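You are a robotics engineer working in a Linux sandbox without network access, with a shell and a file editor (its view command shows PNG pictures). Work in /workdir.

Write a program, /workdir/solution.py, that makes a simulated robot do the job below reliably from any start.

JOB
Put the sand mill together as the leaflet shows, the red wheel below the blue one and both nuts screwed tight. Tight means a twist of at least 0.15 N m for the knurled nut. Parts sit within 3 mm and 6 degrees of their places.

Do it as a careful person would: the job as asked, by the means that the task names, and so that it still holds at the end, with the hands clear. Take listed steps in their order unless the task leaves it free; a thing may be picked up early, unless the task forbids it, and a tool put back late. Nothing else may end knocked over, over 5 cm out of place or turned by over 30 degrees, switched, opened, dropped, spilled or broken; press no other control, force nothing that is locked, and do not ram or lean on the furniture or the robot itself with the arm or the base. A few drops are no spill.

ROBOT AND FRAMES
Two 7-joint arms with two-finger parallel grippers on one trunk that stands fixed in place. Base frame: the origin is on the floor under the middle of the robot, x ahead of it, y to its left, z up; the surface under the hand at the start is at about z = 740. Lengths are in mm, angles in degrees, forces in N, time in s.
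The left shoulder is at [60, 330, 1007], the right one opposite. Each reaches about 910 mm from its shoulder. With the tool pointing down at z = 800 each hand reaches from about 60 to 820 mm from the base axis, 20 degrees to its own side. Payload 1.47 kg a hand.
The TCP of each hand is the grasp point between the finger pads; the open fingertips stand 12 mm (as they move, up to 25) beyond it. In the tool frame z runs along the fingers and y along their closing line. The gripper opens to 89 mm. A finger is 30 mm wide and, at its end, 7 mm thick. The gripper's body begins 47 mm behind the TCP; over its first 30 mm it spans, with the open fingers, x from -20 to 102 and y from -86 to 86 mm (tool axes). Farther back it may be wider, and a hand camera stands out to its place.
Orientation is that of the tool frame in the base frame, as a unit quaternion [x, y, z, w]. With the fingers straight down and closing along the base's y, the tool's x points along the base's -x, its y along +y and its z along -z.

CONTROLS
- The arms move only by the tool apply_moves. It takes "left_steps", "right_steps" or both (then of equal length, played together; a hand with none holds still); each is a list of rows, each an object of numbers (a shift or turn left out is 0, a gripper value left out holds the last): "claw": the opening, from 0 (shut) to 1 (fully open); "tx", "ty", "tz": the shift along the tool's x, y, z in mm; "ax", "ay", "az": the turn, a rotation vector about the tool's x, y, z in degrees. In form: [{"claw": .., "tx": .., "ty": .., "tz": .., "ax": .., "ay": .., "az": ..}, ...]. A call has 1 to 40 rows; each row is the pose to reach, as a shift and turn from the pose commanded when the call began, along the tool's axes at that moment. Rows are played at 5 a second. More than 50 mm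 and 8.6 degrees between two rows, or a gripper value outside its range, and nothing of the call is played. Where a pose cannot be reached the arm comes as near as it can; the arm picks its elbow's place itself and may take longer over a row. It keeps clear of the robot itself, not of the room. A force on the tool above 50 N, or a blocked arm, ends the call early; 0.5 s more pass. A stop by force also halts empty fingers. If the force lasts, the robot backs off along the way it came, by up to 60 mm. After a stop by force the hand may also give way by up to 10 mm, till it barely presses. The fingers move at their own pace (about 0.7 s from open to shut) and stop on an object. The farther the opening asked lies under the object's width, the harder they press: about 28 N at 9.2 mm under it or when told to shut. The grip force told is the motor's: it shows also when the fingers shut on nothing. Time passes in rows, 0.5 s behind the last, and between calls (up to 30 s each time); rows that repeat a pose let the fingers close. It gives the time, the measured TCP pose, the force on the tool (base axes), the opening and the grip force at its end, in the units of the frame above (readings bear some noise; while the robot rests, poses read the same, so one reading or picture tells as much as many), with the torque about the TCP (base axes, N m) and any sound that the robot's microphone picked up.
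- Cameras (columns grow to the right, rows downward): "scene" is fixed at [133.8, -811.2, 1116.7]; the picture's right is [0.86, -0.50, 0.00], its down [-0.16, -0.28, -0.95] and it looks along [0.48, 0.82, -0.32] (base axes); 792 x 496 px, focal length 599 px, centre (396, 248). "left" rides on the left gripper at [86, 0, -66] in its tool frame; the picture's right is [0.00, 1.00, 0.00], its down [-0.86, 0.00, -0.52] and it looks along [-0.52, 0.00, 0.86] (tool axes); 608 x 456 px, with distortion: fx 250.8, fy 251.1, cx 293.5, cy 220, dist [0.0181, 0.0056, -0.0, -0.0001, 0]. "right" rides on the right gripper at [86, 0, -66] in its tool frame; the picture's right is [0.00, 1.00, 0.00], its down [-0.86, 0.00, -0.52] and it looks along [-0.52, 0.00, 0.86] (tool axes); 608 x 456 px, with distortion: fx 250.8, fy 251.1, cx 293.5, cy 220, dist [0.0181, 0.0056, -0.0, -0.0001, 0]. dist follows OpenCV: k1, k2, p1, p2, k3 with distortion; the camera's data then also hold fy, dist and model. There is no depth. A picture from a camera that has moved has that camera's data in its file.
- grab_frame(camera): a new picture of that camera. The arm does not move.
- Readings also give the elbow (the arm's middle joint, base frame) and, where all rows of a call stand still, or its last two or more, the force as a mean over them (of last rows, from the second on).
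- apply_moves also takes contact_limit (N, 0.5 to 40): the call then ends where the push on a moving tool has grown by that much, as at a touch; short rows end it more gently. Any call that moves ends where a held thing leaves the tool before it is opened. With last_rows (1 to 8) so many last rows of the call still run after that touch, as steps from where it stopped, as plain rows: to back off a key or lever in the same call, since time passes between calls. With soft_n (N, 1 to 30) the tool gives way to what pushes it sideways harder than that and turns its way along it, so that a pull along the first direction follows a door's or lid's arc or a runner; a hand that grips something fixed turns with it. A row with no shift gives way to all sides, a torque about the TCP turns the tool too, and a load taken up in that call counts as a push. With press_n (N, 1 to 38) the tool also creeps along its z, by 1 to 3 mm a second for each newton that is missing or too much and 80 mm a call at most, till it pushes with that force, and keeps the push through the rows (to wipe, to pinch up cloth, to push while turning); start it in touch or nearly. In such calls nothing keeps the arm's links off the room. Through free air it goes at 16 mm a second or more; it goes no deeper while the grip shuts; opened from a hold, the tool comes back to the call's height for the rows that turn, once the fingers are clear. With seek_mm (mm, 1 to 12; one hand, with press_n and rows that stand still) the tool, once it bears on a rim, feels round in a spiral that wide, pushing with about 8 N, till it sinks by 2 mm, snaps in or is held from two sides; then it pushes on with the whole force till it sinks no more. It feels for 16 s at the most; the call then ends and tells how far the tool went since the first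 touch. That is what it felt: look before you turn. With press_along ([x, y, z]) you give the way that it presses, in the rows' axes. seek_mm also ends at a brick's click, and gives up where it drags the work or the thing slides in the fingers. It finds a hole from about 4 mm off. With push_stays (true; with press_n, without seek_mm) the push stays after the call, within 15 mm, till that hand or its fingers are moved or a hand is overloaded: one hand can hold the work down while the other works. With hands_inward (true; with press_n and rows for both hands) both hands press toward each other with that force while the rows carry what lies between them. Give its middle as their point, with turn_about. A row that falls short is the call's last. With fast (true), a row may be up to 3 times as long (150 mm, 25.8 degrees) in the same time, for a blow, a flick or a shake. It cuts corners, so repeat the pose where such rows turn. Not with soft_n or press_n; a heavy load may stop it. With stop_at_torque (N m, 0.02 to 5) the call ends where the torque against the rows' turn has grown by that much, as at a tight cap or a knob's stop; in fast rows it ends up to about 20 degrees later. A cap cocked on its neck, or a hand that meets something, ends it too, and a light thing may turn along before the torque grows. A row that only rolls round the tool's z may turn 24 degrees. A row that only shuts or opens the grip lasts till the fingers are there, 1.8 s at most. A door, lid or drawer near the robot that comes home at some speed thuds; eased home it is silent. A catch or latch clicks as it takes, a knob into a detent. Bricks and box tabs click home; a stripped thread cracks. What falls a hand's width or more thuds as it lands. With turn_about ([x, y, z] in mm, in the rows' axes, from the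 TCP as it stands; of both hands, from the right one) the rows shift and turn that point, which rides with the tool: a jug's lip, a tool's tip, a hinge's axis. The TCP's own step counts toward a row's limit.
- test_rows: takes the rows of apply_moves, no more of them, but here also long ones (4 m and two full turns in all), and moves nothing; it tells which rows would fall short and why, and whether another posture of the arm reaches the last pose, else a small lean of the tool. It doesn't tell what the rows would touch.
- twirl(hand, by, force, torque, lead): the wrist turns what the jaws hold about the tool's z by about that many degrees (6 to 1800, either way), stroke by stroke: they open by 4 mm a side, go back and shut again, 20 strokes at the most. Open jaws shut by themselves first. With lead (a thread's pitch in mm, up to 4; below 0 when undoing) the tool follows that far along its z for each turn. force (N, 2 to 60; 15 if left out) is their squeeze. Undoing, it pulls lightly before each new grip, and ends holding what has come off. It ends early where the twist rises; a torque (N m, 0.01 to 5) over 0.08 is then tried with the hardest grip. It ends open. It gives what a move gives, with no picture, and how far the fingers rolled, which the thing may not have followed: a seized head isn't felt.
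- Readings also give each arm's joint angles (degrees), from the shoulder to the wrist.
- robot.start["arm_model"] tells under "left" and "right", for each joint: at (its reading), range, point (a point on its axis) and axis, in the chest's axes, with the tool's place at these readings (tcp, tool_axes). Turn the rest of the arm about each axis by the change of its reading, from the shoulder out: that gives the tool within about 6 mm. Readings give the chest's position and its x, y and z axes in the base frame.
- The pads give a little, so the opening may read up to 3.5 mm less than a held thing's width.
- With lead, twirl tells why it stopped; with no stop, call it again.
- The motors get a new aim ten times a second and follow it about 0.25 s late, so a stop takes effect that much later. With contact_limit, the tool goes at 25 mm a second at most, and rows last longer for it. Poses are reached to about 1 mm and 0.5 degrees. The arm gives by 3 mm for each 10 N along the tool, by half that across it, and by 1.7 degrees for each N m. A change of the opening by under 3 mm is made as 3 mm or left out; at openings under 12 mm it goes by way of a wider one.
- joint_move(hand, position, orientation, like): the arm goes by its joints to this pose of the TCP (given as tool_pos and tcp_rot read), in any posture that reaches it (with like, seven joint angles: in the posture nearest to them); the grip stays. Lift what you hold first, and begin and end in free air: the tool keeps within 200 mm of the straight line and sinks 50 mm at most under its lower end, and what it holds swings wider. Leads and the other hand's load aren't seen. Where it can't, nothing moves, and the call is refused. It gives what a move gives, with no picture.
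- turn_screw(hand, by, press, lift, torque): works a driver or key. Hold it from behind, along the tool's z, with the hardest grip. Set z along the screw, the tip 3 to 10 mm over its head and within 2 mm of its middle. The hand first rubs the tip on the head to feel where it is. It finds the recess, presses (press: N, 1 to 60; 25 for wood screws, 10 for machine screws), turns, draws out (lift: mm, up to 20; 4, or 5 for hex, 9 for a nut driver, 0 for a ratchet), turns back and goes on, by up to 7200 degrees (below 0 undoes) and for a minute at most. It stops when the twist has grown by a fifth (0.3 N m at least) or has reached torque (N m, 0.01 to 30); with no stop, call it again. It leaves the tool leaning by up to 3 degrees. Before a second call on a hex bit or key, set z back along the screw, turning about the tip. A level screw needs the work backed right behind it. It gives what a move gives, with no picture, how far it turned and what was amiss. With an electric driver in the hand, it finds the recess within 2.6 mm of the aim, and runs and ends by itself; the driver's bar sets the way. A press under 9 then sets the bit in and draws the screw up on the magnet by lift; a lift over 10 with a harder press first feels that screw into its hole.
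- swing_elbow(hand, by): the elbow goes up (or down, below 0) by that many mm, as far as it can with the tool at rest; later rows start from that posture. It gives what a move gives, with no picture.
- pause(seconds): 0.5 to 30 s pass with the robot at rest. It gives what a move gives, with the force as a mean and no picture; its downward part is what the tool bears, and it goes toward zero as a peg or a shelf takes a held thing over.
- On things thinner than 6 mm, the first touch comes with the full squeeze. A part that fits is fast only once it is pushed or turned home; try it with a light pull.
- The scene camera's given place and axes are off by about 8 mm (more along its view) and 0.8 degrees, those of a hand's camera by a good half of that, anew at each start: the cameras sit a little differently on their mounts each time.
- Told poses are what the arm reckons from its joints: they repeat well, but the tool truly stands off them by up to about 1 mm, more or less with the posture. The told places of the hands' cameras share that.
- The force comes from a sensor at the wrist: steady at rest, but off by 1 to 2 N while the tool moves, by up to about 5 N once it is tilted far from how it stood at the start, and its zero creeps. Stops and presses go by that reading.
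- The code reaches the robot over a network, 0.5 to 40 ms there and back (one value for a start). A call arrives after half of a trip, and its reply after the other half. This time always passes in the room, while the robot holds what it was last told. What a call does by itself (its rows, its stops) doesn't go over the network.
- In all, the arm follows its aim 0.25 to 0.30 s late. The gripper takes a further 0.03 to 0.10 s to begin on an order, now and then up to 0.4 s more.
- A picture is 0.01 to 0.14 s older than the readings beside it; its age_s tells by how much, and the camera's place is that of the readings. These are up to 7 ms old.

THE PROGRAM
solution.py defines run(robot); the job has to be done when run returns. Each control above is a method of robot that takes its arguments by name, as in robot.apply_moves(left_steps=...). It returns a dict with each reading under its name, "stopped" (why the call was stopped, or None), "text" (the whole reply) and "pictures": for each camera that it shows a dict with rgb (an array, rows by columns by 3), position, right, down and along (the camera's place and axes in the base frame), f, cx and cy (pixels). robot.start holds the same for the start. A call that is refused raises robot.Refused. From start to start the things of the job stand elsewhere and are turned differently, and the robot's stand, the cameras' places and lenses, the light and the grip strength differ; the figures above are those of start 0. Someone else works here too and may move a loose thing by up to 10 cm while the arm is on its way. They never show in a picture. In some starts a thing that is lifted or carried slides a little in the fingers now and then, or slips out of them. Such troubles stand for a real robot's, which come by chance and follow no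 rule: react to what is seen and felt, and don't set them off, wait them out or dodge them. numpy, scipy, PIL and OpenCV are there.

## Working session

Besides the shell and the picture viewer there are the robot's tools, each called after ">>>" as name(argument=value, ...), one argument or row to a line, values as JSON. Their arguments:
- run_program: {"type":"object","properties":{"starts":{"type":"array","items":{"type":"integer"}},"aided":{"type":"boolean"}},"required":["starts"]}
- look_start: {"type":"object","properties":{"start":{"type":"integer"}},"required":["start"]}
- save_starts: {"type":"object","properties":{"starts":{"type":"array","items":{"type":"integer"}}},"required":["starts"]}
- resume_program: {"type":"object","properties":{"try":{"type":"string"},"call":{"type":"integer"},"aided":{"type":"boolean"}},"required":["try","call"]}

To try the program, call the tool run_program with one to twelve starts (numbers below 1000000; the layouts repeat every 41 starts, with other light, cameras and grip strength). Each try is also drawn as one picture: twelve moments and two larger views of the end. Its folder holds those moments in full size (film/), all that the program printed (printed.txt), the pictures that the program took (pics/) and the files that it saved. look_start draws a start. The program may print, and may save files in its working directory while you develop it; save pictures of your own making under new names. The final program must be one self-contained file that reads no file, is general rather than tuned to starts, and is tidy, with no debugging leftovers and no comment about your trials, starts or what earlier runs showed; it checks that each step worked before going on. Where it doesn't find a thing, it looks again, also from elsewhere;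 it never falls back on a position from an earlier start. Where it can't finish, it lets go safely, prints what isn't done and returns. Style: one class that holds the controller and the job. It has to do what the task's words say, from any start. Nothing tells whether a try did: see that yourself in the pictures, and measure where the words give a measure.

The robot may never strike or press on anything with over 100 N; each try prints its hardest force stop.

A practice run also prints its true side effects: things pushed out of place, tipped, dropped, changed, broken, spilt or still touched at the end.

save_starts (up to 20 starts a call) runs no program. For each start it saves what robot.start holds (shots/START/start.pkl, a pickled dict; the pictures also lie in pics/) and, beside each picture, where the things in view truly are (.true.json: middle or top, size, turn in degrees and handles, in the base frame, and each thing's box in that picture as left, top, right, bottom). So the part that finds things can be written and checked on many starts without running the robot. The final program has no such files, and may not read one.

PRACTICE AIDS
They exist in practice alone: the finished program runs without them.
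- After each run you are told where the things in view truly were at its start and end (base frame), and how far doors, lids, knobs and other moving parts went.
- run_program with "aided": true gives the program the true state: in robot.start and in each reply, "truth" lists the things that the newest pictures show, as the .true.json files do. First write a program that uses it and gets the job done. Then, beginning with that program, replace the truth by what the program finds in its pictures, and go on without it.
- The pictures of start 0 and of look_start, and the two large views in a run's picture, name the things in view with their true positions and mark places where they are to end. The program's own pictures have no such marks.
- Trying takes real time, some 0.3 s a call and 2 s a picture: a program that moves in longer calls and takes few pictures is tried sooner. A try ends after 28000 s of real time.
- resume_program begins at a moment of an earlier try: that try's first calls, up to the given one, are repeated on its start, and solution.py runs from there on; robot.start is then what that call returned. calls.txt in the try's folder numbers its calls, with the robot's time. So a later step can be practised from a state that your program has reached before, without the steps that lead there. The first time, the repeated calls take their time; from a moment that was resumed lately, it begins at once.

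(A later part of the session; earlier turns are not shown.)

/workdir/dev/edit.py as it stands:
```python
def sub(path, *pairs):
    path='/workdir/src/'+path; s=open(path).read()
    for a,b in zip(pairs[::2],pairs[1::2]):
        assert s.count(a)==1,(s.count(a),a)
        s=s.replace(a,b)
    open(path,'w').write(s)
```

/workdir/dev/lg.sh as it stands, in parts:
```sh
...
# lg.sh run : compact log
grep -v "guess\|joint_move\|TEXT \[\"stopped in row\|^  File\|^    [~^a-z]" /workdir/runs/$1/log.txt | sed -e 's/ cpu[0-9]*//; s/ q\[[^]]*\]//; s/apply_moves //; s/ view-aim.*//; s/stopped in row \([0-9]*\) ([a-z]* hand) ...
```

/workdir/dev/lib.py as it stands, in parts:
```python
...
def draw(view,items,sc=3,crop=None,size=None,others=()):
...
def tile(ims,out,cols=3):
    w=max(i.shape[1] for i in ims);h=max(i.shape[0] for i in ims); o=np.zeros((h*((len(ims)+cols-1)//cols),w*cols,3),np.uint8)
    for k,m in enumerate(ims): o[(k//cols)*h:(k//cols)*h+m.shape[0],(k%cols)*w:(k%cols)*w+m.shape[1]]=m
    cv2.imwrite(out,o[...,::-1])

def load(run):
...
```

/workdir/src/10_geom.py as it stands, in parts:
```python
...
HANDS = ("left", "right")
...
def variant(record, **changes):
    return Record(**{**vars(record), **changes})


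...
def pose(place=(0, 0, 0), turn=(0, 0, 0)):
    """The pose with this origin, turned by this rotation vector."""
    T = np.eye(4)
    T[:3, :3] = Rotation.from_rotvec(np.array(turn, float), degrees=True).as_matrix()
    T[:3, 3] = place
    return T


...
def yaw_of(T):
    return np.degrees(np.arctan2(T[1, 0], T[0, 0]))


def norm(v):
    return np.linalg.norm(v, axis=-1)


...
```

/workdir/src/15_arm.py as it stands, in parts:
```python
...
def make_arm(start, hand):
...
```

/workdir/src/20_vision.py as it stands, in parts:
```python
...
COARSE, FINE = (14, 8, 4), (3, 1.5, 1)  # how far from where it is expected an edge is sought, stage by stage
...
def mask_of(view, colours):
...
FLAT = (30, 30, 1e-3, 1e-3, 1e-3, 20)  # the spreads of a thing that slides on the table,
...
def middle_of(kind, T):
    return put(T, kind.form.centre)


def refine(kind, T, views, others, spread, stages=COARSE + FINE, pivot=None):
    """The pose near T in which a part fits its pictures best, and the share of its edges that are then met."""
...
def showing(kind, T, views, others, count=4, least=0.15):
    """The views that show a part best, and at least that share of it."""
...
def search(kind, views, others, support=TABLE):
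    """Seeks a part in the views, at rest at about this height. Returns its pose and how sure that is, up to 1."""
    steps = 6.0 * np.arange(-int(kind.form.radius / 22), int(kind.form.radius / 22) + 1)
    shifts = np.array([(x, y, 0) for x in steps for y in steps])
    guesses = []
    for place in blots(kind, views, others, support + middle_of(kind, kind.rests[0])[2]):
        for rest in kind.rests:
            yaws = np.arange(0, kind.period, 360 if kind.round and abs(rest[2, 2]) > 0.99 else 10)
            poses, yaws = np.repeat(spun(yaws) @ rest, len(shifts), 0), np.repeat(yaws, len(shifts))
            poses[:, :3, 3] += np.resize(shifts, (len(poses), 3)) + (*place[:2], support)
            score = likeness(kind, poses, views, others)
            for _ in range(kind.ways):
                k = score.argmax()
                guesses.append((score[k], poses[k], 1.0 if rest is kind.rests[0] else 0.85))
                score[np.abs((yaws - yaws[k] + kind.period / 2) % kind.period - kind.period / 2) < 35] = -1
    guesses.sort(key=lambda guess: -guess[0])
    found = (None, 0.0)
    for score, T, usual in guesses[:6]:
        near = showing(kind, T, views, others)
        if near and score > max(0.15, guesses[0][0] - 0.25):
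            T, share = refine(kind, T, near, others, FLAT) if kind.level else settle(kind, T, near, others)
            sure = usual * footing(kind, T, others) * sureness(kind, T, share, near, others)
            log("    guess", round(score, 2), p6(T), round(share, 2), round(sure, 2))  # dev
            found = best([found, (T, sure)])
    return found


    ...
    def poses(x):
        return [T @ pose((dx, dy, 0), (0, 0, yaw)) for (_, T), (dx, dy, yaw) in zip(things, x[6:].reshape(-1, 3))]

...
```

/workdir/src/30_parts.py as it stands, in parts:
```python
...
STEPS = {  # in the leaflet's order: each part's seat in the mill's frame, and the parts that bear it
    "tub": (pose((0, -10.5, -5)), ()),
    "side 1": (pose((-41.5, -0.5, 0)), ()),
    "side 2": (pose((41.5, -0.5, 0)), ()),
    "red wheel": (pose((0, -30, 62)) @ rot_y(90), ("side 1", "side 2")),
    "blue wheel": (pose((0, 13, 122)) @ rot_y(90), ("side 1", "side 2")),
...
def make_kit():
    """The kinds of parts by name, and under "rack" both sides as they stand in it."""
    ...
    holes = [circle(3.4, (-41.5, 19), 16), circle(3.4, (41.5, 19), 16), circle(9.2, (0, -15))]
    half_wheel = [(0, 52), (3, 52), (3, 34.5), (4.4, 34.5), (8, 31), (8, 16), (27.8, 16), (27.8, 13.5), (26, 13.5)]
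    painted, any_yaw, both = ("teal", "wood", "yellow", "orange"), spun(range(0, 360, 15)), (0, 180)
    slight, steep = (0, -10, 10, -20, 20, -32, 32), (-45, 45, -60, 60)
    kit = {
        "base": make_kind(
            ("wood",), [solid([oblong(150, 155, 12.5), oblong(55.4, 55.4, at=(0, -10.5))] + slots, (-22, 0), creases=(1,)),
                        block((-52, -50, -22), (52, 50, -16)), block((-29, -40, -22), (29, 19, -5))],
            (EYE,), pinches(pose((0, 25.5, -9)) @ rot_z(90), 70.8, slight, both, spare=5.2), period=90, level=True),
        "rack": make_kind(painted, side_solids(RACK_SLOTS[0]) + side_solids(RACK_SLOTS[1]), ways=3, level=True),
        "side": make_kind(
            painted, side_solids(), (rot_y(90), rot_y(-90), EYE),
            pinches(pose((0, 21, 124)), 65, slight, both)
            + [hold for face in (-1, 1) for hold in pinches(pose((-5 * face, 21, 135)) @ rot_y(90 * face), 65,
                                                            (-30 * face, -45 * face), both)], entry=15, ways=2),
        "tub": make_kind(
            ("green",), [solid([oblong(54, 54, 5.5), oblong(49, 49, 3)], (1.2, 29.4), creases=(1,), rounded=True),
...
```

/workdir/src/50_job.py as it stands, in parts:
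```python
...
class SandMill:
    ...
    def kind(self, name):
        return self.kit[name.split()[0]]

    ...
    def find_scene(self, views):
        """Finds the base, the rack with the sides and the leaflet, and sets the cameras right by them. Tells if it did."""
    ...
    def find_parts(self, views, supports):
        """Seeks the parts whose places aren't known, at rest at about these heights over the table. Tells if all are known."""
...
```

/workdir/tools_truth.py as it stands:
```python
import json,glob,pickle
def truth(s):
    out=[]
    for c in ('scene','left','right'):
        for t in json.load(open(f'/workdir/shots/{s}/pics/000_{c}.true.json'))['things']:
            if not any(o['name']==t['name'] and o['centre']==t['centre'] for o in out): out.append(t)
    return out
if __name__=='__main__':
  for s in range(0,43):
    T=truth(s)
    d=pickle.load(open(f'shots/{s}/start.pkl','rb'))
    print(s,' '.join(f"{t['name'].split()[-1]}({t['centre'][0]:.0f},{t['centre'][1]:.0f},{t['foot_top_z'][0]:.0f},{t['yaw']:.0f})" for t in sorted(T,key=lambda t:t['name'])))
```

>>> run_program(
  starts=[5,7,8,24,6,40,14,39,29,0],
)

```text
start 5: the program ran to its end; ended at 973 s after 535 calls; force stops 0; side effects: none; picture: runs/023_start5/film.png
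truly, at the start (base frame, mm): mill base middle [464.0, 119.0, 751.0], turned -91.0 degrees; catch tub middle [392.0, -154.0, 755.0], turned 7.0 degrees; mill side middle [542.0, 315.0, 847.0], turned -90.0 degrees; mill side middle [542.0, 245.0, 847.0], turned -90.0 degrees; paddle wheel middle [305.0, 369.0, 768.0], turned -87.0 degrees; paddle wheel middle [411.0, 290.0, 779.0], turned -90.0 degrees; mill bridge middle [470.0, -160.0, 763.0], turned -87.0 degrees; mill funnel middle [592.0, -35.0, 771.0], turned 26.0 degrees; mill sieve middle [378.0, -371.0, 750.0], turned 126.0 degrees; knurled nut middle [323.0, -238.0, 746.0], turned -44.0 degrees; knurled nut middle [395.0, -21.0, 746.0], turned 153.0 degrees
truly, at the end (base frame, mm): mill base middle [464.0, 118.0, 751.0], turned -91.0 degrees; catch tub middle [311.0, -109.0, 755.0], turned 150.0 degrees; mill side middle [542.0, 315.0, 847.0], turned -90.0 degrees; mill side middle [542.0, 245.0, 847.0], turned -90.0 degrees; paddle wheel middle [305.0, 369.0, 768.0], turned -87.0 degrees; paddle wheel middle [411.0, 290.0, 779.0], turned -90.0 degrees; mill bridge middle [470.0, -160.0, 763.0], turned -87.0 degrees; mill funnel middle [592.0, -35.0, 771.0], turned 26.0 degrees; mill sieve middle [378.0, -371.0, 750.0], turned 126.0 degrees; knurled nut middle [323.0, -238.0, 746.0], turned -44.0 degrees; knurled nut middle [395.0, -21.0, 746.0], turned 153.0 degrees
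Setback: the tub isn't where it was
Setback: the tub doesn't go home
Setback: the tub doesn't go home
Setback: the tub doesn't go home
Setback: the tub doesn't go home
Setback: the tub doesn't go home
Setback: the tub doesn't go home
Not in place: tub, side 1, side 2, red wheel, blue wheel, bridge, nut 1, nut 2, funnel, sieve
t 972.7 cpu 58 pics 122

start 7: the program ran to its end; ended at 764 s after 364 calls; force stops 0; side effects: none; picture: runs/023_start7/film.png
truly, at the start (base frame, mm): mill base middle [680.0, 50.0, 751.0], turned 46.0 degrees; catch tub middle [807.0, -339.0, 755.0], turned -29.0 degrees; mill side middle [692.0, 265.0, 847.0], turned -90.0 degrees; mill side middle [692.0, 195.0, 847.0], turned -90.0 degrees; paddle wheel middle [438.0, 185.0, 768.0], turned -67.0 degrees; paddle wheel middle [475.0, 322.0, 768.0], turned -115.0 degrees; mill bridge middle [620.0, -210.0, 763.0], turned -87.0 degrees; mill funnel middle [457.0, -159.0, 771.0], turned -73.0 degrees; mill sieve middle [523.0, -43.0, 750.0], turned -2.0 degrees; knurled nut middle [535.0, -126.0, 746.0], turned -44.0 degrees; knurled nut middle [692.0, -123.0, 746.0], turned 59.0 degrees
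truly, at the end (base frame, mm): mill base middle [680.0, 50.0, 751.0], turned 46.0 degrees; catch tub middle [689.0, 43.0, 772.0], turned 46.0 degrees; mill side middle [691.0, 265.0, 847.0], turned -90.0 degrees; mill side middle [652.0, 19.0, 847.0], turned 46.0 degrees; paddle wheel middle [438.0, 185.0, 768.0], turned -67.0 degrees; paddle wheel middle [475.0, 322.0, 768.0], turned -115.0 degrees; mill bridge middle [620.0, -210.0, 763.0], turned -87.0 degrees; mill funnel middle [457.0, -159.0, 771.0], turned -73.0 degrees; mill sieve middle [523.0, -43.0, 750.0], turned -2.0 degrees; knurled nut middle [535.0, -126.0, 746.0], turned -44.0 degrees; knurled nut middle [692.0, -123.0, 746.0], turned 59.0 degrees
Setback: the side 2 has slipped out of the fingers
Setback: the side 2 can't be found
Setback: the side 2 can't be found
Setback: the side 2 can't be found
Setback: the side 2 can't be found
Setback: the side 2 can't be found
Setback: the side 2 can't be found
Not in place: side 2, red wheel, blue wheel, bridge, nut 1, nut 2, funnel, sieve
t 763.6 cpu 181 pics 148

start 8: the program ran to its end; ended at 945 s after 512 calls; force stops 0; side effects: none; picture: runs/023_start8/film.png
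truly, at the start (base frame, mm): mill base middle [572.0, 65.0, 751.0], turned -169.0 degrees; catch tub middle [445.0, -178.0, 755.0], turned 110.0 degrees; mill side middle [642.0, 265.0, 847.0], turned -90.0 degrees; mill side middle [642.0, 195.0, 847.0], turned -90.0 degrees; paddle wheel middle [401.0, 8.0, 768.0], turned 48.0 degrees; paddle wheel middle [406.0, 330.0, 772.0], turned 70.0 degrees; mill bridge middle [564.0, -245.0, 763.0], turned -90.0 degrees; mill funnel middle [789.0, -294.0, 771.0], turned -89.0 degrees; mill sieve middle [557.0, -101.0, 750.0], turned -22.0 degrees; knurled nut middle [416.0, -372.0, 746.0], turned -109.0 degrees; knurled nut middle [659.0, -401.0, 746.0], turned 160.0 degrees
truly, at the end (base frame, mm): mill base middle [570.0, 65.0, 751.0], turned -169.0 degrees; catch tub middle [710.0, -89.0, 755.0], turned 1.0 degrees; mill side middle [642.0, 265.0, 847.0], turned -90.0 degrees; mill side middle [642.0, 195.0, 847.0], turned -90.0 degrees; paddle wheel middle [401.0, 8.0, 768.0], turned 48.0 degrees; paddle wheel middle [406.0, 330.0, 772.0], turned 70.0 degrees; mill bridge middle [564.0, -245.0, 763.0], turned -90.0 degrees; mill funnel middle [789.0, -294.0, 771.0], turned -89.0 degrees; mill sieve middle [557.0, -101.0, 750.0], turned -22.0 degrees; knurled nut middle [416.0, -372.0, 746.0], turned -109.0 degrees; knurled nut middle [659.0, -401.0, 746.0], turned 160.0 degrees
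Setback: the tub isn't where it was
Setback: the tub doesn't go home
Setback: the tub doesn't go home
Setback: the tub doesn't go home
Setback: the tub doesn't go home
Setback: the tub doesn't go home
Setback: the tub doesn't go home
Not in place: tub, side 1, side 2, red wheel, blue wheel, bridge, nut 1, nut 2, funnel, sieve
t 945.2 cpu 69 pics 116

start 24: the program ran to its end; ended at 780 s after 301 calls; force stops 0; side effects: none; picture: runs/023_start24/film.png
truly, at the start (base frame, mm): mill base middle [576.0, -13.0, 751.0], turned -5.0 degrees; catch tub middle [590.0, -352.0, 755.0], turned -177.0 degrees; mill side middle [542.0, 215.0, 847.0], turned -90.0 degrees; mill side middle [542.0, 145.0, 847.0], turned -90.0 degrees; paddle wheel middle [389.0, -105.0, 768.0], turned -82.0 degrees; paddle wheel middle [345.0, 91.0, 768.0], turned -156.0 degrees; mill bridge middle [473.0, -258.0, 763.0], turned -91.0 degrees; mill funnel middle [575.0, -259.0, 771.0], turned -161.0 degrees; mill sieve middle [332.0, -351.0, 750.0], turned 23.0 degrees; knurled nut middle [422.0, -8.0, 746.0], turned -128.0 degrees; knurled nut middle [342.0, -465.0, 746.0], turned -3.0 degrees
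truly, at the end (base frame, mm): mill base middle [576.0, -13.0, 751.0], turned -5.0 degrees; catch tub middle [576.0, -23.0, 772.0], turned 85.0 degrees; mill side middle [617.0, -17.0, 847.0], turned -5.0 degrees; mill side middle [535.0, -11.0, 847.0], turned -5.0 degrees; paddle wheel middle [574.0, -43.0, 824.0], turned 176.0 degrees; paddle wheel middle [577.0, -1.0, 884.0], turned -4.0 degrees; mill bridge middle [578.0, 3.0, 932.0], turned -5.0 degrees; mill funnel middle [578.0, -11.0, 954.0], turned 41.0 degrees; knurled nut middle [620.0, 19.0, 943.0], turned -49.0 degrees; knurled nut middle [538.0, 25.0, 943.0], turned -26.0 degrees
Setback: the tub isn't where it was
The sand mill is built, and both nuts are tight.
t 780.2 cpu 51 pics 80

start 6: the program ran to its end; ended at 516 s after 259 calls; force stops 0; side effects: none; picture: runs/023_start6/film.png
truly, at the start (base frame, mm): mill base middle [527.0, 35.0, 751.0], turned 73.0 degrees; catch tub middle [534.0, -219.0, 755.0], turned 127.0 degrees; mill side middle [692.0, 315.0, 847.0], turned -90.0 degrees; mill side middle [692.0, 245.0, 847.0], turned -90.0 degrees; paddle wheel middle [557.0, 395.0, 768.0], turned -178.0 degrees; paddle wheel middle [489.0, 193.0, 768.0], turned -17.0 degrees; mill bridge middle [625.0, -151.0, 763.0], turned -87.0 degrees; mill funnel middle [682.0, -18.0, 771.0], turned -101.0 degrees; mill sieve middle [484.0, -357.0, 750.0], turned -162.0 degrees; knurled nut middle [788.0, 84.0, 746.0], turned 97.0 degrees; knurled nut middle [768.0, -2.0, 746.0], turned -1.0 degrees
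truly, at the end (base frame, mm): mill base middle [527.0, 35.0, 751.0], turned 73.0 degrees; catch tub middle [537.0, 32.0, 772.0], turned 163.0 degrees; mill side middle [540.0, 74.0, 847.0], turned 73.0 degrees; mill side middle [516.0, -5.0, 847.0], turned 73.0 degrees; paddle wheel middle [552.0, 110.0, 788.0], turned -153.0 degrees; paddle wheel middle [489.0, 193.0, 768.0], turned -17.0 degrees; mill bridge middle [625.0, -151.0, 763.0], turned -87.0 degrees; mill funnel middle [682.0, -18.0, 771.0], turned -101.0 degrees; mill sieve middle [484.0, -357.0, 750.0], turned -162.0 degrees; knurled nut middle [788.0, 84.0, 746.0], turned 97.0 degrees; knurled nut middle [768.0, -2.0, 746.0], turned -1.0 degrees
Setback: the red wheel has slipped out of the fingers
Setback: no hand can bring the red wheel to its seat
Setback: no hand can bring the red wheel to its seat
Setback: no hand can bring the red wheel to its seat
Setback: the red wheel isn't where it was
Setback: no hand can bring the red wheel to its seat
Setback: the red wheel isn't where it was
Not in place: red wheel, blue wheel, bridge, nut 1, nut 2, funnel, sieve
t 516.2 cpu 91 pics 95

start 40: the program ran to its end; ended at 807 s after 319 calls; force stops 0; side effects: none; picture: runs/023_start40/film.png
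truly, at the start (base frame, mm): mill base middle [648.0, 22.0, 751.0], turned -41.0 degrees; catch tub middle [498.0, -168.0, 755.0], turned 3.0 degrees; mill side middle [692.0, 315.0, 847.0], turned -90.0 degrees; mill side middle [692.0, 245.0, 847.0], turned -90.0 degrees; paddle wheel middle [461.0, 182.0, 768.0], turned -32.0 degrees; paddle wheel middle [561.0, 290.0, 779.0], turned -90.0 degrees; mill bridge middle [613.0, -159.0, 763.0], turned -89.0 degrees; mill funnel middle [769.0, -328.0, 771.0], turned 9.0 degrees; mill sieve middle [480.0, 43.0, 750.0], turned -65.0 degrees; knurled nut middle [496.0, -48.0, 746.0], turned -125.0 degrees; knurled nut middle [791.0, 8.0, 746.0], turned 28.0 degrees
truly, at the end (base frame, mm): mill base middle [609.0, 61.0, 751.0], turned -41.0 degrees; catch tub middle [603.0, 53.0, 772.0], turned -130.0 degrees; mill side middle [640.0, 34.0, 848.0], turned -41.0 degrees; mill side middle [577.0, 87.0, 848.0], turned -41.0 degrees; paddle wheel middle [590.0, 38.0, 824.0], turned 140.0 degrees; paddle wheel middle [617.0, 71.0, 884.0], turned 140.0 degrees; mill bridge middle [620.0, 74.0, 932.0], turned -41.0 degrees; mill funnel middle [610.0, 63.0, 954.0], turned 80.0 degrees; mill sieve middle [610.0, 63.0, 987.0], turned -61.0 degrees; knurled nut middle [663.0, 62.0, 944.0], turned -128.0 degrees; knurled nut middle [601.0, 114.0, 943.0], turned 73.0 degrees
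The sand mill is built, and both nuts are tight.
t 806.7 cpu 52 pics 75

start 14: the program ran to its end; ended at 801 s after 318 calls; force stops 0; side effects: none; picture: runs/023_start14/film.png
truly, at the start (base frame, mm): mill base middle [617.0, 0.0, 751.0], turned -172.0 degrees; catch tub middle [450.0, -80.0, 755.0], turned -67.0 degrees; mill side middle [642.0, 265.0, 847.0], turned -90.0 degrees; mill side middle [642.0, 195.0, 847.0], turned -90.0 degrees; paddle wheel middle [634.0, 111.0, 768.0], turned 12.0 degrees; paddle wheel middle [414.0, 132.0, 768.0], turned -26.0 degrees; mill bridge middle [565.0, -200.0, 763.0], turned -90.0 degrees; mill funnel middle [487.0, -377.0, 759.0], turned -81.0 degrees; mill sieve middle [486.0, -244.0, 750.0], turned 96.0 degrees; knurled nut middle [682.0, -119.0, 746.0], turned -117.0 degrees; knurled nut middle [748.0, 77.0, 746.0], turned 78.0 degrees
truly, at the end (base frame, mm): mill base middle [591.0, -2.0, 751.0], turned -172.0 degrees; catch tub middle [590.0, 8.0, 772.0], turned 8.0 degrees; mill side middle [550.0, -7.0, 848.0], turned -172.0 degrees; mill side middle [631.0, 4.0, 847.0], turned -172.0 degrees; paddle wheel middle [586.0, 28.0, 824.0], turned 8.0 degrees; paddle wheel middle [592.0, -14.0, 884.0], turned -172.0 degrees; mill bridge middle [593.0, -19.0, 932.0], turned -172.0 degrees; mill funnel middle [591.0, -4.0, 954.0], turned 67.0 degrees; mill sieve middle [591.0, -4.0, 986.0], turned 58.0 degrees; knurled nut middle [555.0, -43.0, 943.0], turned -111.0 degrees; knurled nut middle [636.0, -32.0, 943.0], turned -90.0 degrees
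The sand mill is built, and both nuts are tight.
t 801.2 cpu 48 pics 75

start 39: the program ran to its end; ended at 776 s after 309 calls; force stops 0; side effects: none; picture: runs/023_start39/film.png
truly, at the start (base frame, mm): mill base middle [701.0, 13.0, 751.0], turned 1.0 degrees; catch tub middle [471.0, -153.0, 755.0], turned -92.0 degrees; mill side middle [692.0, 215.0, 847.0], turned -90.0 degrees; mill side middle [692.0, 145.0, 847.0], turned -90.0 degrees; paddle wheel middle [454.0, -19.0, 768.0], turned -121.0 degrees; paddle wheel middle [620.0, 292.0, 768.0], turned -108.0 degrees; mill bridge middle [623.0, -308.0, 761.0], turned -86.0 degrees; mill funnel middle [513.0, -341.0, 771.0], turned 112.0 degrees; mill sieve middle [574.0, -145.0, 750.0], turned 41.0 degrees; knurled nut middle [522.0, -440.0, 746.0], turned 76.0 degrees; knurled nut middle [685.0, -352.0, 746.0], turned -172.0 degrees; leaflet middle [908.0, -146.0, 873.0], turned -91.0 degrees
truly, at the end (base frame, mm): mill base middle [596.0, 13.0, 751.0], turned -4.0 degrees; catch tub middle [595.0, 3.0, 772.0], turned -93.0 degrees; mill side middle [637.0, 10.0, 848.0], turned -4.0 degrees; mill side middle [555.0, 14.0, 847.0], turned -4.0 degrees; paddle wheel middle [594.0, -17.0, 824.0], turned -3.0 degrees; paddle wheel middle [597.0, 25.0, 884.0], turned 176.0 degrees; mill bridge middle [597.0, 30.0, 932.0], turned -3.0 degrees; mill funnel middle [597.0, 15.0, 954.0], turned -111.0 degrees; mill sieve middle [597.0, 15.0, 986.0], turned 20.0 degrees; knurled nut middle [557.0, 51.0, 943.0], turned 83.0 degrees; knurled nut middle [639.0, 46.0, 943.0], turned -28.0 degrees
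The sand mill is built, and both nuts are tight.
t 776.1 cpu 50 pics 74

start 29: the program ran to its end; ended at 783 s after 310 calls; force stops 0; side effects: none; picture: runs/023_start29/film.png
truly, at the start (base frame, mm): mill base middle [620.0, 138.0, 751.0], turned -141.0 degrees; catch tub middle [428.0, 103.0, 755.0], turned -79.0 degrees; mill side middle [642.0, 365.0, 847.0], turned -90.0 degrees; mill side middle [642.0, 295.0, 847.0], turned -90.0 degrees; paddle wheel middle [439.0, 340.0, 779.0], turned -90.0 degrees; paddle wheel middle [511.0, 340.0, 779.0], turned -90.0 degrees; mill bridge middle [570.0, -110.0, 763.0], turned -87.0 degrees; mill funnel middle [724.0, -30.0, 771.0], turned -144.0 degrees; mill sieve middle [783.0, -299.0, 750.0], turned 119.0 degrees; knurled nut middle [687.0, -112.0, 746.0], turned -12.0 degrees; knurled nut middle [665.0, -172.0, 746.0], turned -79.0 degrees
truly, at the end (base frame, mm): mill base middle [621.0, 137.0, 751.0], turned -141.0 degrees; catch tub middle [615.0, 146.0, 772.0], turned -141.0 degrees; mill side middle [588.0, 113.0, 848.0], turned -141.0 degrees; mill side middle [653.0, 164.0, 847.0], turned -141.0 degrees; paddle wheel middle [602.0, 161.0, 824.0], turned 38.0 degrees; paddle wheel middle [629.0, 127.0, 884.0], turned -142.0 degrees; mill bridge middle [631.0, 124.0, 932.0], turned -141.0 degrees; mill funnel middle [621.0, 136.0, 954.0], turned -91.0 degrees; mill sieve middle [622.0, 136.0, 986.0], turned -157.0 degrees; knurled nut middle [675.0, 135.0, 943.0], turned 86.0 degrees; knurled nut middle [611.0, 84.0, 943.0], turned -22.0 degrees
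The sand mill is built, and both nuts are tight.
t 783.2 cpu 51 pics 75

start 0: the program ran to its end; ended at 466 s after 247 calls; force stops 0; side effects: none; picture: runs/023_start0/film.png
truly, at the start (base frame, mm): mill base middle [633.0, 14.0, 751.0], turned 100.0 degrees; catch tub middle [426.0, -205.0, 755.0], turned 44.0 degrees; mill side middle [642.0, 265.0, 847.0], turned -90.0 degrees; mill side middle [642.0, 195.0, 847.0], turned -90.0 degrees; paddle wheel middle [419.0, 118.0, 768.0], turned 110.0 degrees; paddle wheel middle [410.0, -47.0, 768.0], turned -1.0 degrees; mill bridge middle [568.0, -206.0, 763.0], turned -86.0 degrees; mill funnel middle [609.0, -341.0, 777.0], turned -64.0 degrees; mill sieve middle [468.0, -296.0, 750.0], turned -69.0 degrees; knurled nut middle [760.0, -19.0, 746.0], turned 10.0 degrees; knurled nut middle [449.0, -418.0, 746.0], turned 125.0 degrees
truly, at the end (base frame, mm): mill base middle [633.0, 14.0, 751.0], turned 100.0 degrees; catch tub middle [644.0, 16.0, 772.0], turned 100.0 degrees; mill side middle [627.0, 55.0, 847.0], turned 99.0 degrees; mill side middle [641.0, -26.0, 847.0], turned 99.0 degrees; paddle wheel middle [451.0, 70.0, 768.0], turned -120.0 degrees; paddle wheel middle [410.0, -47.0, 768.0], turned -1.0 degrees; mill bridge middle [568.0, -206.0, 763.0], turned -86.0 degrees; mill funnel middle [609.0, -341.0, 777.0], turned -64.0 degrees; mill sieve middle [468.0, -296.0, 750.0], turned -69.0 degrees; knurled nut middle [760.0, -19.0, 746.0], turned 10.0 degrees; knurled nut middle [449.0, -418.0, 746.0], turned 125.0 degrees
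Setback: the left hand has no free way
Setback: the left hand has no free way
Setback: the left hand has no free way
Setback: the left hand has no free way
Setback: the left hand has no free way
Setback: the left hand has no free way
Setback: the left hand has no free way
Not in place: red wheel, blue wheel, bridge, nut 1, nut 2, funnel, sieve
t 465.9 cpu 74 pics 73
```

```bash
cd /workdir && for s in 5 8; do grep -n "^plan\|SETBACK\|placed\|REFUSED\|^found tub\|sight \|short" runs/023_start$s/log.txt | cut -c1-150 | head -12; done; grep "placed sieve" runs/023_start24/log.txt
```

```text
70:found tub [ 392.47 -154.24  740.     -0.     -0.      6.45] 0.89
123:plan tub right 5.4 [ 392.44 -154.24  774.21  178.47   10.05  -15.61] [472.95 114.78 791.21  29.32 167.59  -2.57] True
130:  sight [-0.41 -0.73  0.01] [ 0.01  0.01 -0.3 ] 0.17
131:SETBACK the tub isn't where it was
172:found tub [ 359.13 -115.77  740.     -0.      0.      6.24] 0.85
173:plan tub left 6.04 [ 359.13 -115.77  771.94  134.01 -120.17    0.  ] [ 475.12  118.91  788.94 -180.      1.15    0.  ] True
180:  sight [-0.08  1.19 -0.15] [ 0.06 -0.01  0.43] 0.89
188:plan tub left 5.63 [ 359.05 -114.61  801.79 -134.43  119.63    0.05] [475.2  118.73 788.82 179.97  -1.19   0.66] True
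210:  short [ 0.83 -0.75  4.69]
212:  short [2.03 0.15 4.69]
233:  short [ 0.81 -0.15  4.51]
235:  short [ 1.61 -0.65  4.61]
70:found tub [ 445.   -178.16  740.     -0.     -0.   -160.38] 0.93
129:plan tub right 5.4 [ 445.01 -178.19  774.21  142.03 -100.16   12.43] [571.99  58.05 791.21 144.62 -96.73  12.65] True
136:  sight [ 1.28  1.18 -0.  ] [ 0.  0. -2.] 0.14
137:SETBACK the tub isn't where it was
191:found tub [ 451.33 -101.82  741.17   -0.27    0.51   18.01] 0.96
192:plan tub right 5.72 [ 451.59 -101.63  773.11  177.51   28.14   -0.8 ] [574.75  54.84 788.94 114.   139.3   -0.  ] True
197:  sight [ 0.33 -0.22 -0.25] [ 0.06 -0.22  0.07] 0.89
205:plan tub right 5.26 [ 450.96 -103.39  802.86  145.6  -105.63   -0.32] [574.56  56.04 790.21 113.96 139.05  -0.08] True
212:plan tub right 5.34 [574.56  56.04 820.21 113.96 139.05  -0.08] [ 574.2    53.7   798.04  137.96 -113.03    2.66] True
229:  short [0.7  0.44 2.65]
231:  short [ 0.8  -0.06  2.55]
252:  short [0.81 0.57 4.31]
  placed sieve [ 1.55 -0.7  -0.18] 0.03 0.99
  placed sieve [1.22 0.02 0.06] 0.09 1.0
```

```bash
cd /workdir && grep "adjust" runs/023_start5/log.txt runs/022_start5/log.txt runs/023_start8/log.txt | sed 's/runs\///; s/array//' | cut -c1-170; sed -n 188,212p runs/023_start5/log.txt | sed 's/ cpu[0-9]*//; s/ q\[[^]]*\]//; s/ miss.*//; s/ M\[[^]]*\]//; s/view-aim.*//' | cut -c1-130
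```

```text
023_start5/log.txt:adjust left [ 4.05  1.29  5.81 -0.25  0.07  0.08] [] 0.89
023_start5/log.txt:adjust right [-2.88 -2.73 -2.61  0.29 -0.25  0.54] [] 0.91
023_start5/log.txt:adjust left [ 3.96  1.26  5.81 -0.26  0.11  0.07] [([467.5 , 117.57, 762.  ,   0.  ,  -0.  , -31.89])] 0.31
023_start5/log.txt:adjust right [-3.15 -2.77 -2.59  0.27 -0.14  0.5 ] [([465.42, 117.49, 762.  ,  -0.  ,  -0.  ,  68.98])] 0.45
023_start5/log.txt:adjust left [ 4.8   1.3   5.9  -0.26 -0.28  0.15] [([464.2 , 116.86, 762.  ,  -0.  ,  -0.  ,  69.86])] 0.65
023_start5/log.txt:adjust right [-3.68 -2.72 -2.58  0.29  0.05  0.37] [([463.09, 118.  , 762.  ,  -0.  ,  -0.  ,  69.9 ])] 0.62
023_start5/log.txt:adjust right [-3.43 -2.67 -2.63  0.33 -0.02  0.47] [([462.98, 118.08, 762.  ,  -0.  ,  -0.  ,  70.05])] 0.4
023_start5/log.txt:adjust left [ 4.41  1.37  5.81 -0.22 -0.09  0.13] [([463.05, 118.36, 762.  ,  -0.  ,  -0.  ,  70.15])] 0.31
022_start5/log.txt:adjust left [ 4.05  1.32  5.78 -0.23  0.07  0.07] [] 0.89
022_start5/log.txt:adjust right [-2.86 -2.74 -2.59  0.29 -0.26  0.55] [] 0.9
022_start5/log.txt:adjust left [ 3.4   1.3   5.72 -0.23  0.35 -0.02] [([467.14, 117.36, 762.  ,  -0.  ,   0.  , 149.52])] 0.3
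022_start5/log.txt:adjust right [-3.61 -2.78 -2.56  0.26  0.05  0.44] [([ 465.53,  120.85,  762.  ,   -0.  ,   -0.  , -104.52])] 0.46
022_start5/log.txt:adjust left [ 4.93  1.35  5.88 -0.23 -0.32  0.21] [([ 464.59,  119.39,  762.  ,   -0.  ,   -0.  , -103.39])] 0.65
022_start5/log.txt:adjust right [-3.84 -2.74 -2.56  0.27  0.13  0.36] [([ 464.28,  121.48,  762.  ,   -0.  ,   -0.  , -102.67])] 0.63
022_start5/log.txt:adjust right [-3.38 -2.7  -2.59  0.31 -0.04  0.48] [([ 464.62,  121.46,  762.  ,   -0.  ,   -0.  , -102.55])] 0.42
022_start5/log.txt:adjust left [ 4.52  1.24  5.88 -0.3  -0.14  0.13] [([ 464.7 ,  121.58,  762.  ,   -0.  ,   -0.  , -100.57])] 0.38
023_start8/log.txt:adjust left [ 0.41 -2.75 11.59 -0.38  0.52 -0.18] [] 0.94
023_start8/log.txt:adjust right [ 2.64 -1.59  2.75 -0.07  0.82 -0.21] [] 0.95
023_start8/log.txt:adjust left [ 1.   -2.53 11.51 -0.23  0.25 -0.08] [([567.47,  60.62, 762.  ,  -0.  ,  -0.  , 135.67])] 0.39
023_start8/log.txt:adjust right [ 3.33 -1.49  2.76 -0.02  0.53 -0.1 ] [([568.87,  62.84, 762.  ,   0.  ,  -0.  ,  25.04])] 0.41
023_start8/log.txt:adjust left [ 0.05 -1.97 11.17  0.16  0.67 -0.25] [([567.9 ,  66.14, 762.  ,   0.  ,  -0.  ,  24.84])] 0.67
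023_start8/log.txt:adjust right [ 2.8  -1.52  2.76 -0.03  0.75 -0.21] [([567.68,  67.61, 762.  ,   0.  ,  -0.  ,  23.65])] 0.61
023_start8/log.txt:adjust right [ 2.69 -1.57  2.77 -0.06  0.8  -0.21] [([567.68,  67.92, 762.  ,   0.  ,  -0.  ,  23.02])] 0.37
023_start8/log.txt:adjust left [ 0.3  -2.24 11.31 -0.02  0.57 -0.19] [([567.97,  67.78, 762.  ,   0.  ,  -0.  ,  22.45])] 0.38
plan tub left 5.63 [ 359.05 -114.61  801.79 -134.43  119.63    0.05] [475.2  118.73 788.82 179.97  -1.19   0.66] True
  #80 160.1s joint_move l n0  pos[475.2, 119.6, 878.7] F[0.1, 0.6, 0.1] w54.1/28.0 
  #81 161.1s joint_move l n0  pos[475.5, 118.7, 818.3] F[-0.1, 0.4, -0.5] w54.1/27.5 
  #82 look left v29 
   follow 0.71 0.77 [-1.55 -0.01 -1.26]
  grip [-0.08  0.06  0.03 -0.01 -0.01 -0.02] 0.71
  mill [-0.35  0.81 -0.11  0.01  0.    0.02] 0.81
  off [ -1.04  -0.24 -17.45] [-0.01 -0.04  0.02]
  #83 163.1s apply_moves l n6 {'contact_limit': 6} pos[474.0, 118.4, 800.6] F[0.2, 0.2, -0.3] w54.1/27.5 
  #84 look left v30 
   follow 0.73 0.78 [-1.39  0.03 -1.21]
  grip [-0.07 -0.01  0.06  0.01 -0.01 -0.02] 0.73
  mill [-0.49 -0.04  0.21  0.    0.    0.  ] 0.82
  off [ 0.57 -0.45  0.31] [ 0.   -0.05  0.  ]
  #85 164.0s apply_moves l n1 {'contact_limit': 6} pos[475.0, 118.8, 798.0] F[-0.1, 0.2, -0.5] w54.1/27.5 
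  lag [0.43 0.85]
  #86 164.8s apply_moves l n1 {'contact_limit': 6} pos[474.7, 117.6, 796.7] F[0.1, 0.2, -0.4] w54.1/27.8 
  lag [ 0.13 -0.35]
  #87 165.6s apply_moves l n1 {'contact_limit': 6} pos[474.8, 117.8, 797.4] F[0.0, 0.2, -0.2] w54.1/27.5 
  lag [ 0.23 -0.15]
  #88 167.1s apply_moves l n5 {'contact_limit': 6} pos[475.4, 117.2, 793.6] F[0.4, 0.7, 0.5] w54.1/27.7 stopped in row 5 (left han
     TEXT ["stopped in row 5 (left hand): the force on the tool changed by as much as was asked; the commanded pose now lies on th
  short [ 0.83 -0.75  4.69]
  #89 175.4s apply_moves l n39 {'press_n': 6, 'press_along': [-0.007999584021630873, 4.7997504130106876e-05, 0.9999680016639132]} 
  short [2.03 0.15 4.69]
```

```bash
cd /workdir && grep "guess\|found base" runs/023_start5/log.txt | head -4; grep "guess\|found base" runs/023_start8/log.txt | head -4; python - <<'E'
import sys; sys.path.insert(0,'dev')
from lib import *
from tools_truth import truth
kit=make_kit(); ims=[]
for r,s in (('023_start5',5),('023_start8',8)):
    d=load(r); V=[d['view'](i,d['fix'][d['pics'][i]['hand']]) for i in range(10)]
    b=[t for t in truth(s) if 'base' in t['name']][0]; B=pose((*b['centre'][:2],762),(0,0,b['yaw']))
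    near=showing(kit['base'],B,V,[])
    for v in near[:2]:
        ims.append(draw(v,[(kit['base'].form,B)],size=330))
        m=variant(v,rgb=mask_of(v,('wood',))[...,None].repeat(3,2)*200.); ims.append(draw(m,[(kit['base'].form,B)],size=330))
tile(ims,'v/a.png',4)
E
ls runs | sed 's/_start.*//' | uniq -c | tr '\n' ' '; cat dev/t_det2.py
```

```text
    guess 0.95 [465.7  115.08 762.    -0.    -0.    52.88] 0.23 0.23
found base 0.23
    guess 0.72 [540.79 245.82 762.     0.     0.     0.36] 0.69 0.56
    guess 0.58 [569.49 315.19 762.     0.    -0.   179.89] 0.37 0.26
    guess 0.94 [569.89  59.75 762.    -0.    -0.    48.28] 0.26 0.26
found base 0.26
    guess 0.62 [642.54 192.85 762.    -0.    -0.    -0.03] 0.64 0.38
    guess 0.55 [684.03 262.36 762.     0.     0.   179.6 ] 0.47 0.22
      1 004       1 005       1 006       1 007       1 008       1 009       1 010       2 011      12 012       2 013       1 014       2 015       2 016       1 017       1 018       1 019       4 020      12 021       3 022      10 023 from t_det import *
for s in map(int,sys.argv[1:]):
    d=load(f'012_start{s}'); fixes,Tb,Tr=pickle.load(open(f'dev/cal{s}.pkl','rb')); V=[d['view'](i,fixes[d['pics'][i]['hand']]) for i in range(10)]; TR=truth(s); t0=time.time()
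    others=[(f,Tr) for f in FX]+[(kit['rack'].form,Tr),(kit['base'].form,Tb)]
    L=find_leaflet(V,others); others.append(L); print(s,'leaflet',p6(L[1]))
    for n in ('red','blue','tub','bridge','funnel','sieve','nut','nut'):
        T,q=search(kit[n],V,others,758 if n=='bridge' else 740); print('  ',n,round(q,2),cmp(n,kit[n],T,TR),round(time.time()-t0,1))
        if T is not None: others.append((kit[n].form,T))
```

View /workdir/v/a.png

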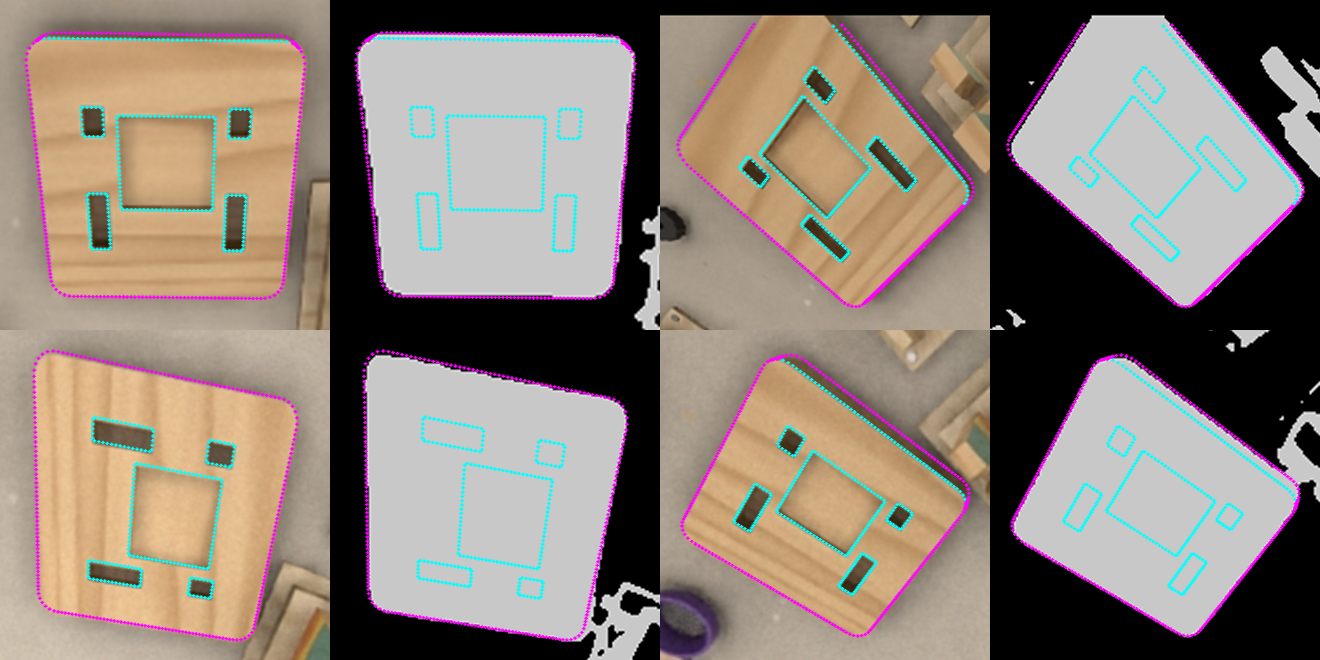

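```bash
cd /workdir && python - <<'E'
import sys; sys.path.insert(0,'dev')
from edit import sub
sub('20_vision.py','- kind.period / 2) < 35] = -1','- kind.period / 2) < gap] = -1',
'''    guesses = []
    for place in blots''','''    guesses, gap = [], min(35, kind.period / kind.ways / 2)
    for place in blots''')
sub('30_parts.py','period=90, level=True','period=90, ways=4, level=True')
E
cat > dev/t_scene.py <<'E'
from lib import *
from tools_truth import truth
kit=make_kit()
def mill_of(d):
    m=SandMill.__new__(SandMill); m.kit=kit; m.fix={h:np.zeros(6) for h in HANDS}; m.poses={}; m.seated=[]; m.held=None; m.setbacks=0
    m.arms={h:make_arm(d['start'],h) for h in HANDS}; return m
if __name__=='__main__':
  for r in sys.argv[1:]:
    r=os.path.basename(r); s=int(r.split('start')[1]); d=load(r); V=[d['view'](i,np.zeros(6)) for i in range(10)]; m=mill_of(d); t0=time.time(); TR=truth(s%41)
    ok=m.find_scene(V)
    if not ok: print(r,'NO SCENE'); continue
    b=[t for t in TR if 'base' in t['name']][0]; B=m.poses['base']; sh=refine(kit['base'],B,showing(kit['base'],B,V,[]),[],FLAT,FINE)[1]
    out=f"{r} base {norm(B[:2,3]-b['centre'][:2]):.1f} {(yaw_of(B)-b['yaw']+180)%360-180:.1f} sh{sh:.2f}"
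    m.find_parts(V,(0,18))
    for n in STEPS:
        if n not in m.poses: out+=f' | {n} LOST'; continue
        c=middle_of(m.kind(n),m.poses[n]); e=min(norm(c-t['centre']) for t in TR if n.split()[-1 if 'wheel' in n else 0] in t['name'])
        if e>4: out+=f' | {n} off {e:.0f}'
    if 'nut 2' in m.poses and norm((m.poses['nut 1']-m.poses['nut 2'])[:3,3])<20: out+=' SAME NUT'
    print(out,f'{time.time()-t0:.0f}s',flush=True)
E
export OMP_NUM_THREADS=1; R=$(ls -d runs/02[0-3]_* runs/012_* | sort -t t -k3 -u); echo $R | wc -w; echo $R | xargs -n 4 -P 2 python dev/t_scene.py
```

```text
22
012_start0 base 0.6 -0.4 sh0.92 16s
020_start18 base 2.1 0.2 sh0.95 16s
012_start2 base 1.9 0.3 sh0.89 15s
012_start1 base 0.9 0.5 sh0.97 17s
012_start22 base 0.4 0.2 sh0.93 13s
021_start13 base 1.0 0.0 sh0.91 13s
012_start24 base 1.9 0.6 sh0.89 11s
023_start14 base 0.5 0.1 sh0.95 12s
012_start25 base 0.7 -0.5 sh0.97 12s
012_start34 base 0.5 0.2 sh0.98 13s
020_start27 base 1.3 0.3 sh0.89 12s
012_start35 base 0.2 0.5 sh0.97 11s
023_start29 base 1.0 0.6 sh0.87 11s
012_start36 base 0.4 0.3 sh0.84 11s
012_start3 base 0.9 0.5 sh0.90 12s
023_start39 base 0.2 0.4 sh0.89 11s
023_start40 base 1.2 0.5 sh0.93 11s
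012_start8 base 0.7 0.4 sh0.96 12s
021_start5 base 0.8 0.1 sh0.89 11s
012_start9 base 0.4 0.4 sh0.96 11s
023_start6 base 0.7 0.1 sh0.94 11s
021_start7 base 1.3 0.1 sh0.87 11s
```

```bash
cd /workdir && f(){ sed 's/ cpu[0-9]*//; s/ miss.*//; s/ M\[[^]]*\]//; s/view-aim.*//' | cut -c1-170; }; n=$(grep -n "SETBACK" runs/023_start0/log.txt | head -1 | cut -d: -f1); sed -n "$((n-14)),$((n+3))p" runs/023_start0/log.txt | f; echo; for s in 7 6; do n=$(grep -n "SETBACK" runs/023_start$s/log.txt | head -1 | cut -d: -f1); sed -n "$((n-9)),$((n))p" runs/023_start$s/log.txt | f; grep "^found side\|^found red\|^plan red" runs/023_start$s/log.txt | head -7| f; done
```

```text
  #109 188.0s apply_moves l n2  pos[605.8, 52.3, 976.8] q[28, 29, -1, 77, 1, 75, 126] F[-0.1, -0.2, 0.3] w41.2/0.1 
  #110 189.1s joint_move l n0  pos[544.4, 84.0, 1016.4] q[28, 13, -2, 93, 0, 74, 126] F[0.1, -0.2, 0.0] w41.2/0.1 
  #111 194.9s joint_move l n0  pos[419.4, 118.4, 858.1] q[25, 0, 6, 137, 0, 44, -130] F[0.1, -0.3, 0.1] w41.2/0.0 
  #112 look left v31 
   follow 0.88 0.88 [ 0.01 -0.35  0.03]
  sight [ 0.01 -0.35  0.03] [ 0.   -0.    0.46] 0.88
  #113 195.7s apply_moves l n1  pos[419.4, 118.4, 857.9] q[25, 0, 6, 137, 0, 44, -130] F[0.0, -0.4, 0.1] w41.2/0.0 
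  #114 200.1s apply_moves l n19 {'contact_limit': 6} pos[419.2, 118.6, 803.0] q[24, 7, 6, 139, -1, 34, -129] F[0.0, -0.6, 0.4] w41.2/0.1 
  #115 201.2s apply_moves l n2  pos[419.1, 118.7, 803.1] q[24, 7, 6, 139, -1, 34, -129] F[-0.3, -0.6, 0.2] w32.8/27.8 
  #116 202.6s apply_moves l n4  pos[419.0, 118.3, 849.1] q[24, 1, 6, 138, 0, 42, -130] F[-0.5, -0.3, -0.6] w32.8/27.8 
  #117 look left v32 
   follow 0.9 0.9 [-0.53 -0.2  -0.26]
  grip [ 0.54  0.05  0.26  0.09  0.05 -0.11] 0.9
plan red wheel left 6.42 [417.98 117.84 848.88 177.07  30.93  -0.55] [665.22  19.68 859.22 178.73  14.47  -7.87] True
SETBACK the left hand has no free way
  #118 208.0s pause l n0 {'seconds': 0.5} pos[419.1, 118.2, 848.9] q[24, 1, 6, 138, 0, 42, -130] F[-0.3, -0.1, -0.5] w32.8/27.8 
  #119 213.7s joint_move l n0  pos[469.6, 380.1, 1130.0] q[-6, -12, -1, 102, 0, 89, 123] F[0.1, -0.3, -0.5] w32.8/27.3 
  #120 215.7s joint_move r n0  pos[400.9, -399.9, 1069.9] q[-13, -25, 1, 124, 0, 81, 148] F[-0.4, -0.6, 0.1] w88.8/0.0 

  #90 167.0s apply_moves l n23 {'contact_limit': 6} pos[712.4, 264.5, 907.7] q[0, 40, 3, 70, 9, 70, -90] F[-0.6, 0.1, -0.3] w74.1/0.1 
  #91 168.4s apply_moves l n2  pos[712.4, 264.5, 908.0] q[0, 40, 3, 70, 9, 70, -90] F[-0.2, 0.2, 0.3] w64.7/27.7 
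  #92 169.7s apply_moves l n4  pos[712.7, 264.3, 947.6] q[0, 40, 3, 65, 8, 76, -89] F[-0.6, 0.0, -0.2] w64.7/20.8 
  #93 look left v27 
   follow 0.19 0.84 [ -0.02   0.13 -39.15]
  grip [-12.17  -0.01  37.68   0.01   2.09   0.04] 0.84
plan side 2 left 4.72 [ 712.67  264.25  947.98  122.04 -122.07   10.68] [ 700.28   98.97  946.98 -162.5   -69.06  -11.24] True
  #94 171.5s joint_move l n0  pos[711.1, 256.9, 958.0] q[1, 38, 3, 67, 9, 74, -84] F[-1.6, -1.1, 1.5] w54.1/0.0 stopped (left hand): the held thing left the tool; the com
     TEXT ['stopped (left hand): the held thing left the tool; the commanded pose is now the measured one']
SETBACK the side 2 has slipped out of the fingers
found red wheel [437.8  184.43 767.8  -85.29  57.55  85.67] 0.89
found side 2 False 0.0
found side 2 [711.18 276.55 755.6  -78.83 -57.58 -81.23] 0.02
found side 2 [755.2  302.08 774.01  -0.5   -0.87 157.78] 0.07
found side 2 False 0.0
found side 2 [776.36 351.95 755.    -0.    -0.   161.99] 0.04
found side 2 [656.02  29.45 786.76  -1.36   0.23  40.87] 0.29
  #110 193.6s apply_moves l n19 {'contact_limit': 6} pos[556.6, 395.1, 802.4] q[-7, 20, -1, 121, 1, 39, 83] F[-0.4, -0.3, 0.2] w41.3/0.0 
  #111 194.8s apply_moves l n2  pos[556.9, 395.2, 802.5] q[-7, 20, -1, 121, 1, 39, 83] F[-0.2, 0.0, 0.0] w32.8/25.8 
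  #112 196.1s apply_moves l n4  pos[557.0, 395.4, 848.7] q[-6, 15, -1, 119, 1, 46, 83] F[-0.2, 0.0, -0.4] w32.8/25.8 
  #113 look left v32 
   follow 0.87 0.87 [-0.03 -0.42 -0.02]
  grip [-0.39 -0.01  0.02  0.06 -0.04 -0.06] 0.87
plan red wheel left 4.96 [557.11 395.38 848.88 125.38 128.73  -0.41] [ 562.35   23.66  858.46 -175.92   26.62   15.35] True
  #114 201.2s joint_move l n0  pos[570.0, 182.1, 968.7] q[14, 14, 1, 98, 4, 71, 41] F[-1.7, -7.3, 4.3] w21.1/0.1 stopped (left hand): the held thing left the tool; the co
     TEXT ['stopped (left hand): the held thing left the tool; the commanded pose is now the measured one']
SETBACK the red wheel has slipped out of the fingers
found red wheel [557.2  394.92 767.8   -1.58  89.99   0.96] 0.89
plan red wheel left 5.58 [557.2  395.16 802.84 125.27 128.86  -0.43] [ 561.99   23.78  858.51 -175.86   26.51   15.39] True
plan red wheel left 4.96 [557.11 395.38 848.88 125.38 128.73  -0.41] [ 562.35   23.66  858.46 -175.92   26.62   15.35] True
found red wheel [552.15 108.09 784.98 -33.99  35.92  82.26] 0.43
found red wheel [553.03 107.59 786.17 -79.02  58.63  82.87] 0.45
found red wheel [553.44 107.65 785.7  -79.58  60.17  81.18] 0.44
found red wheel [ 553.54  107.74  782.83 -114.56    6.8   131.73] 0.44
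```

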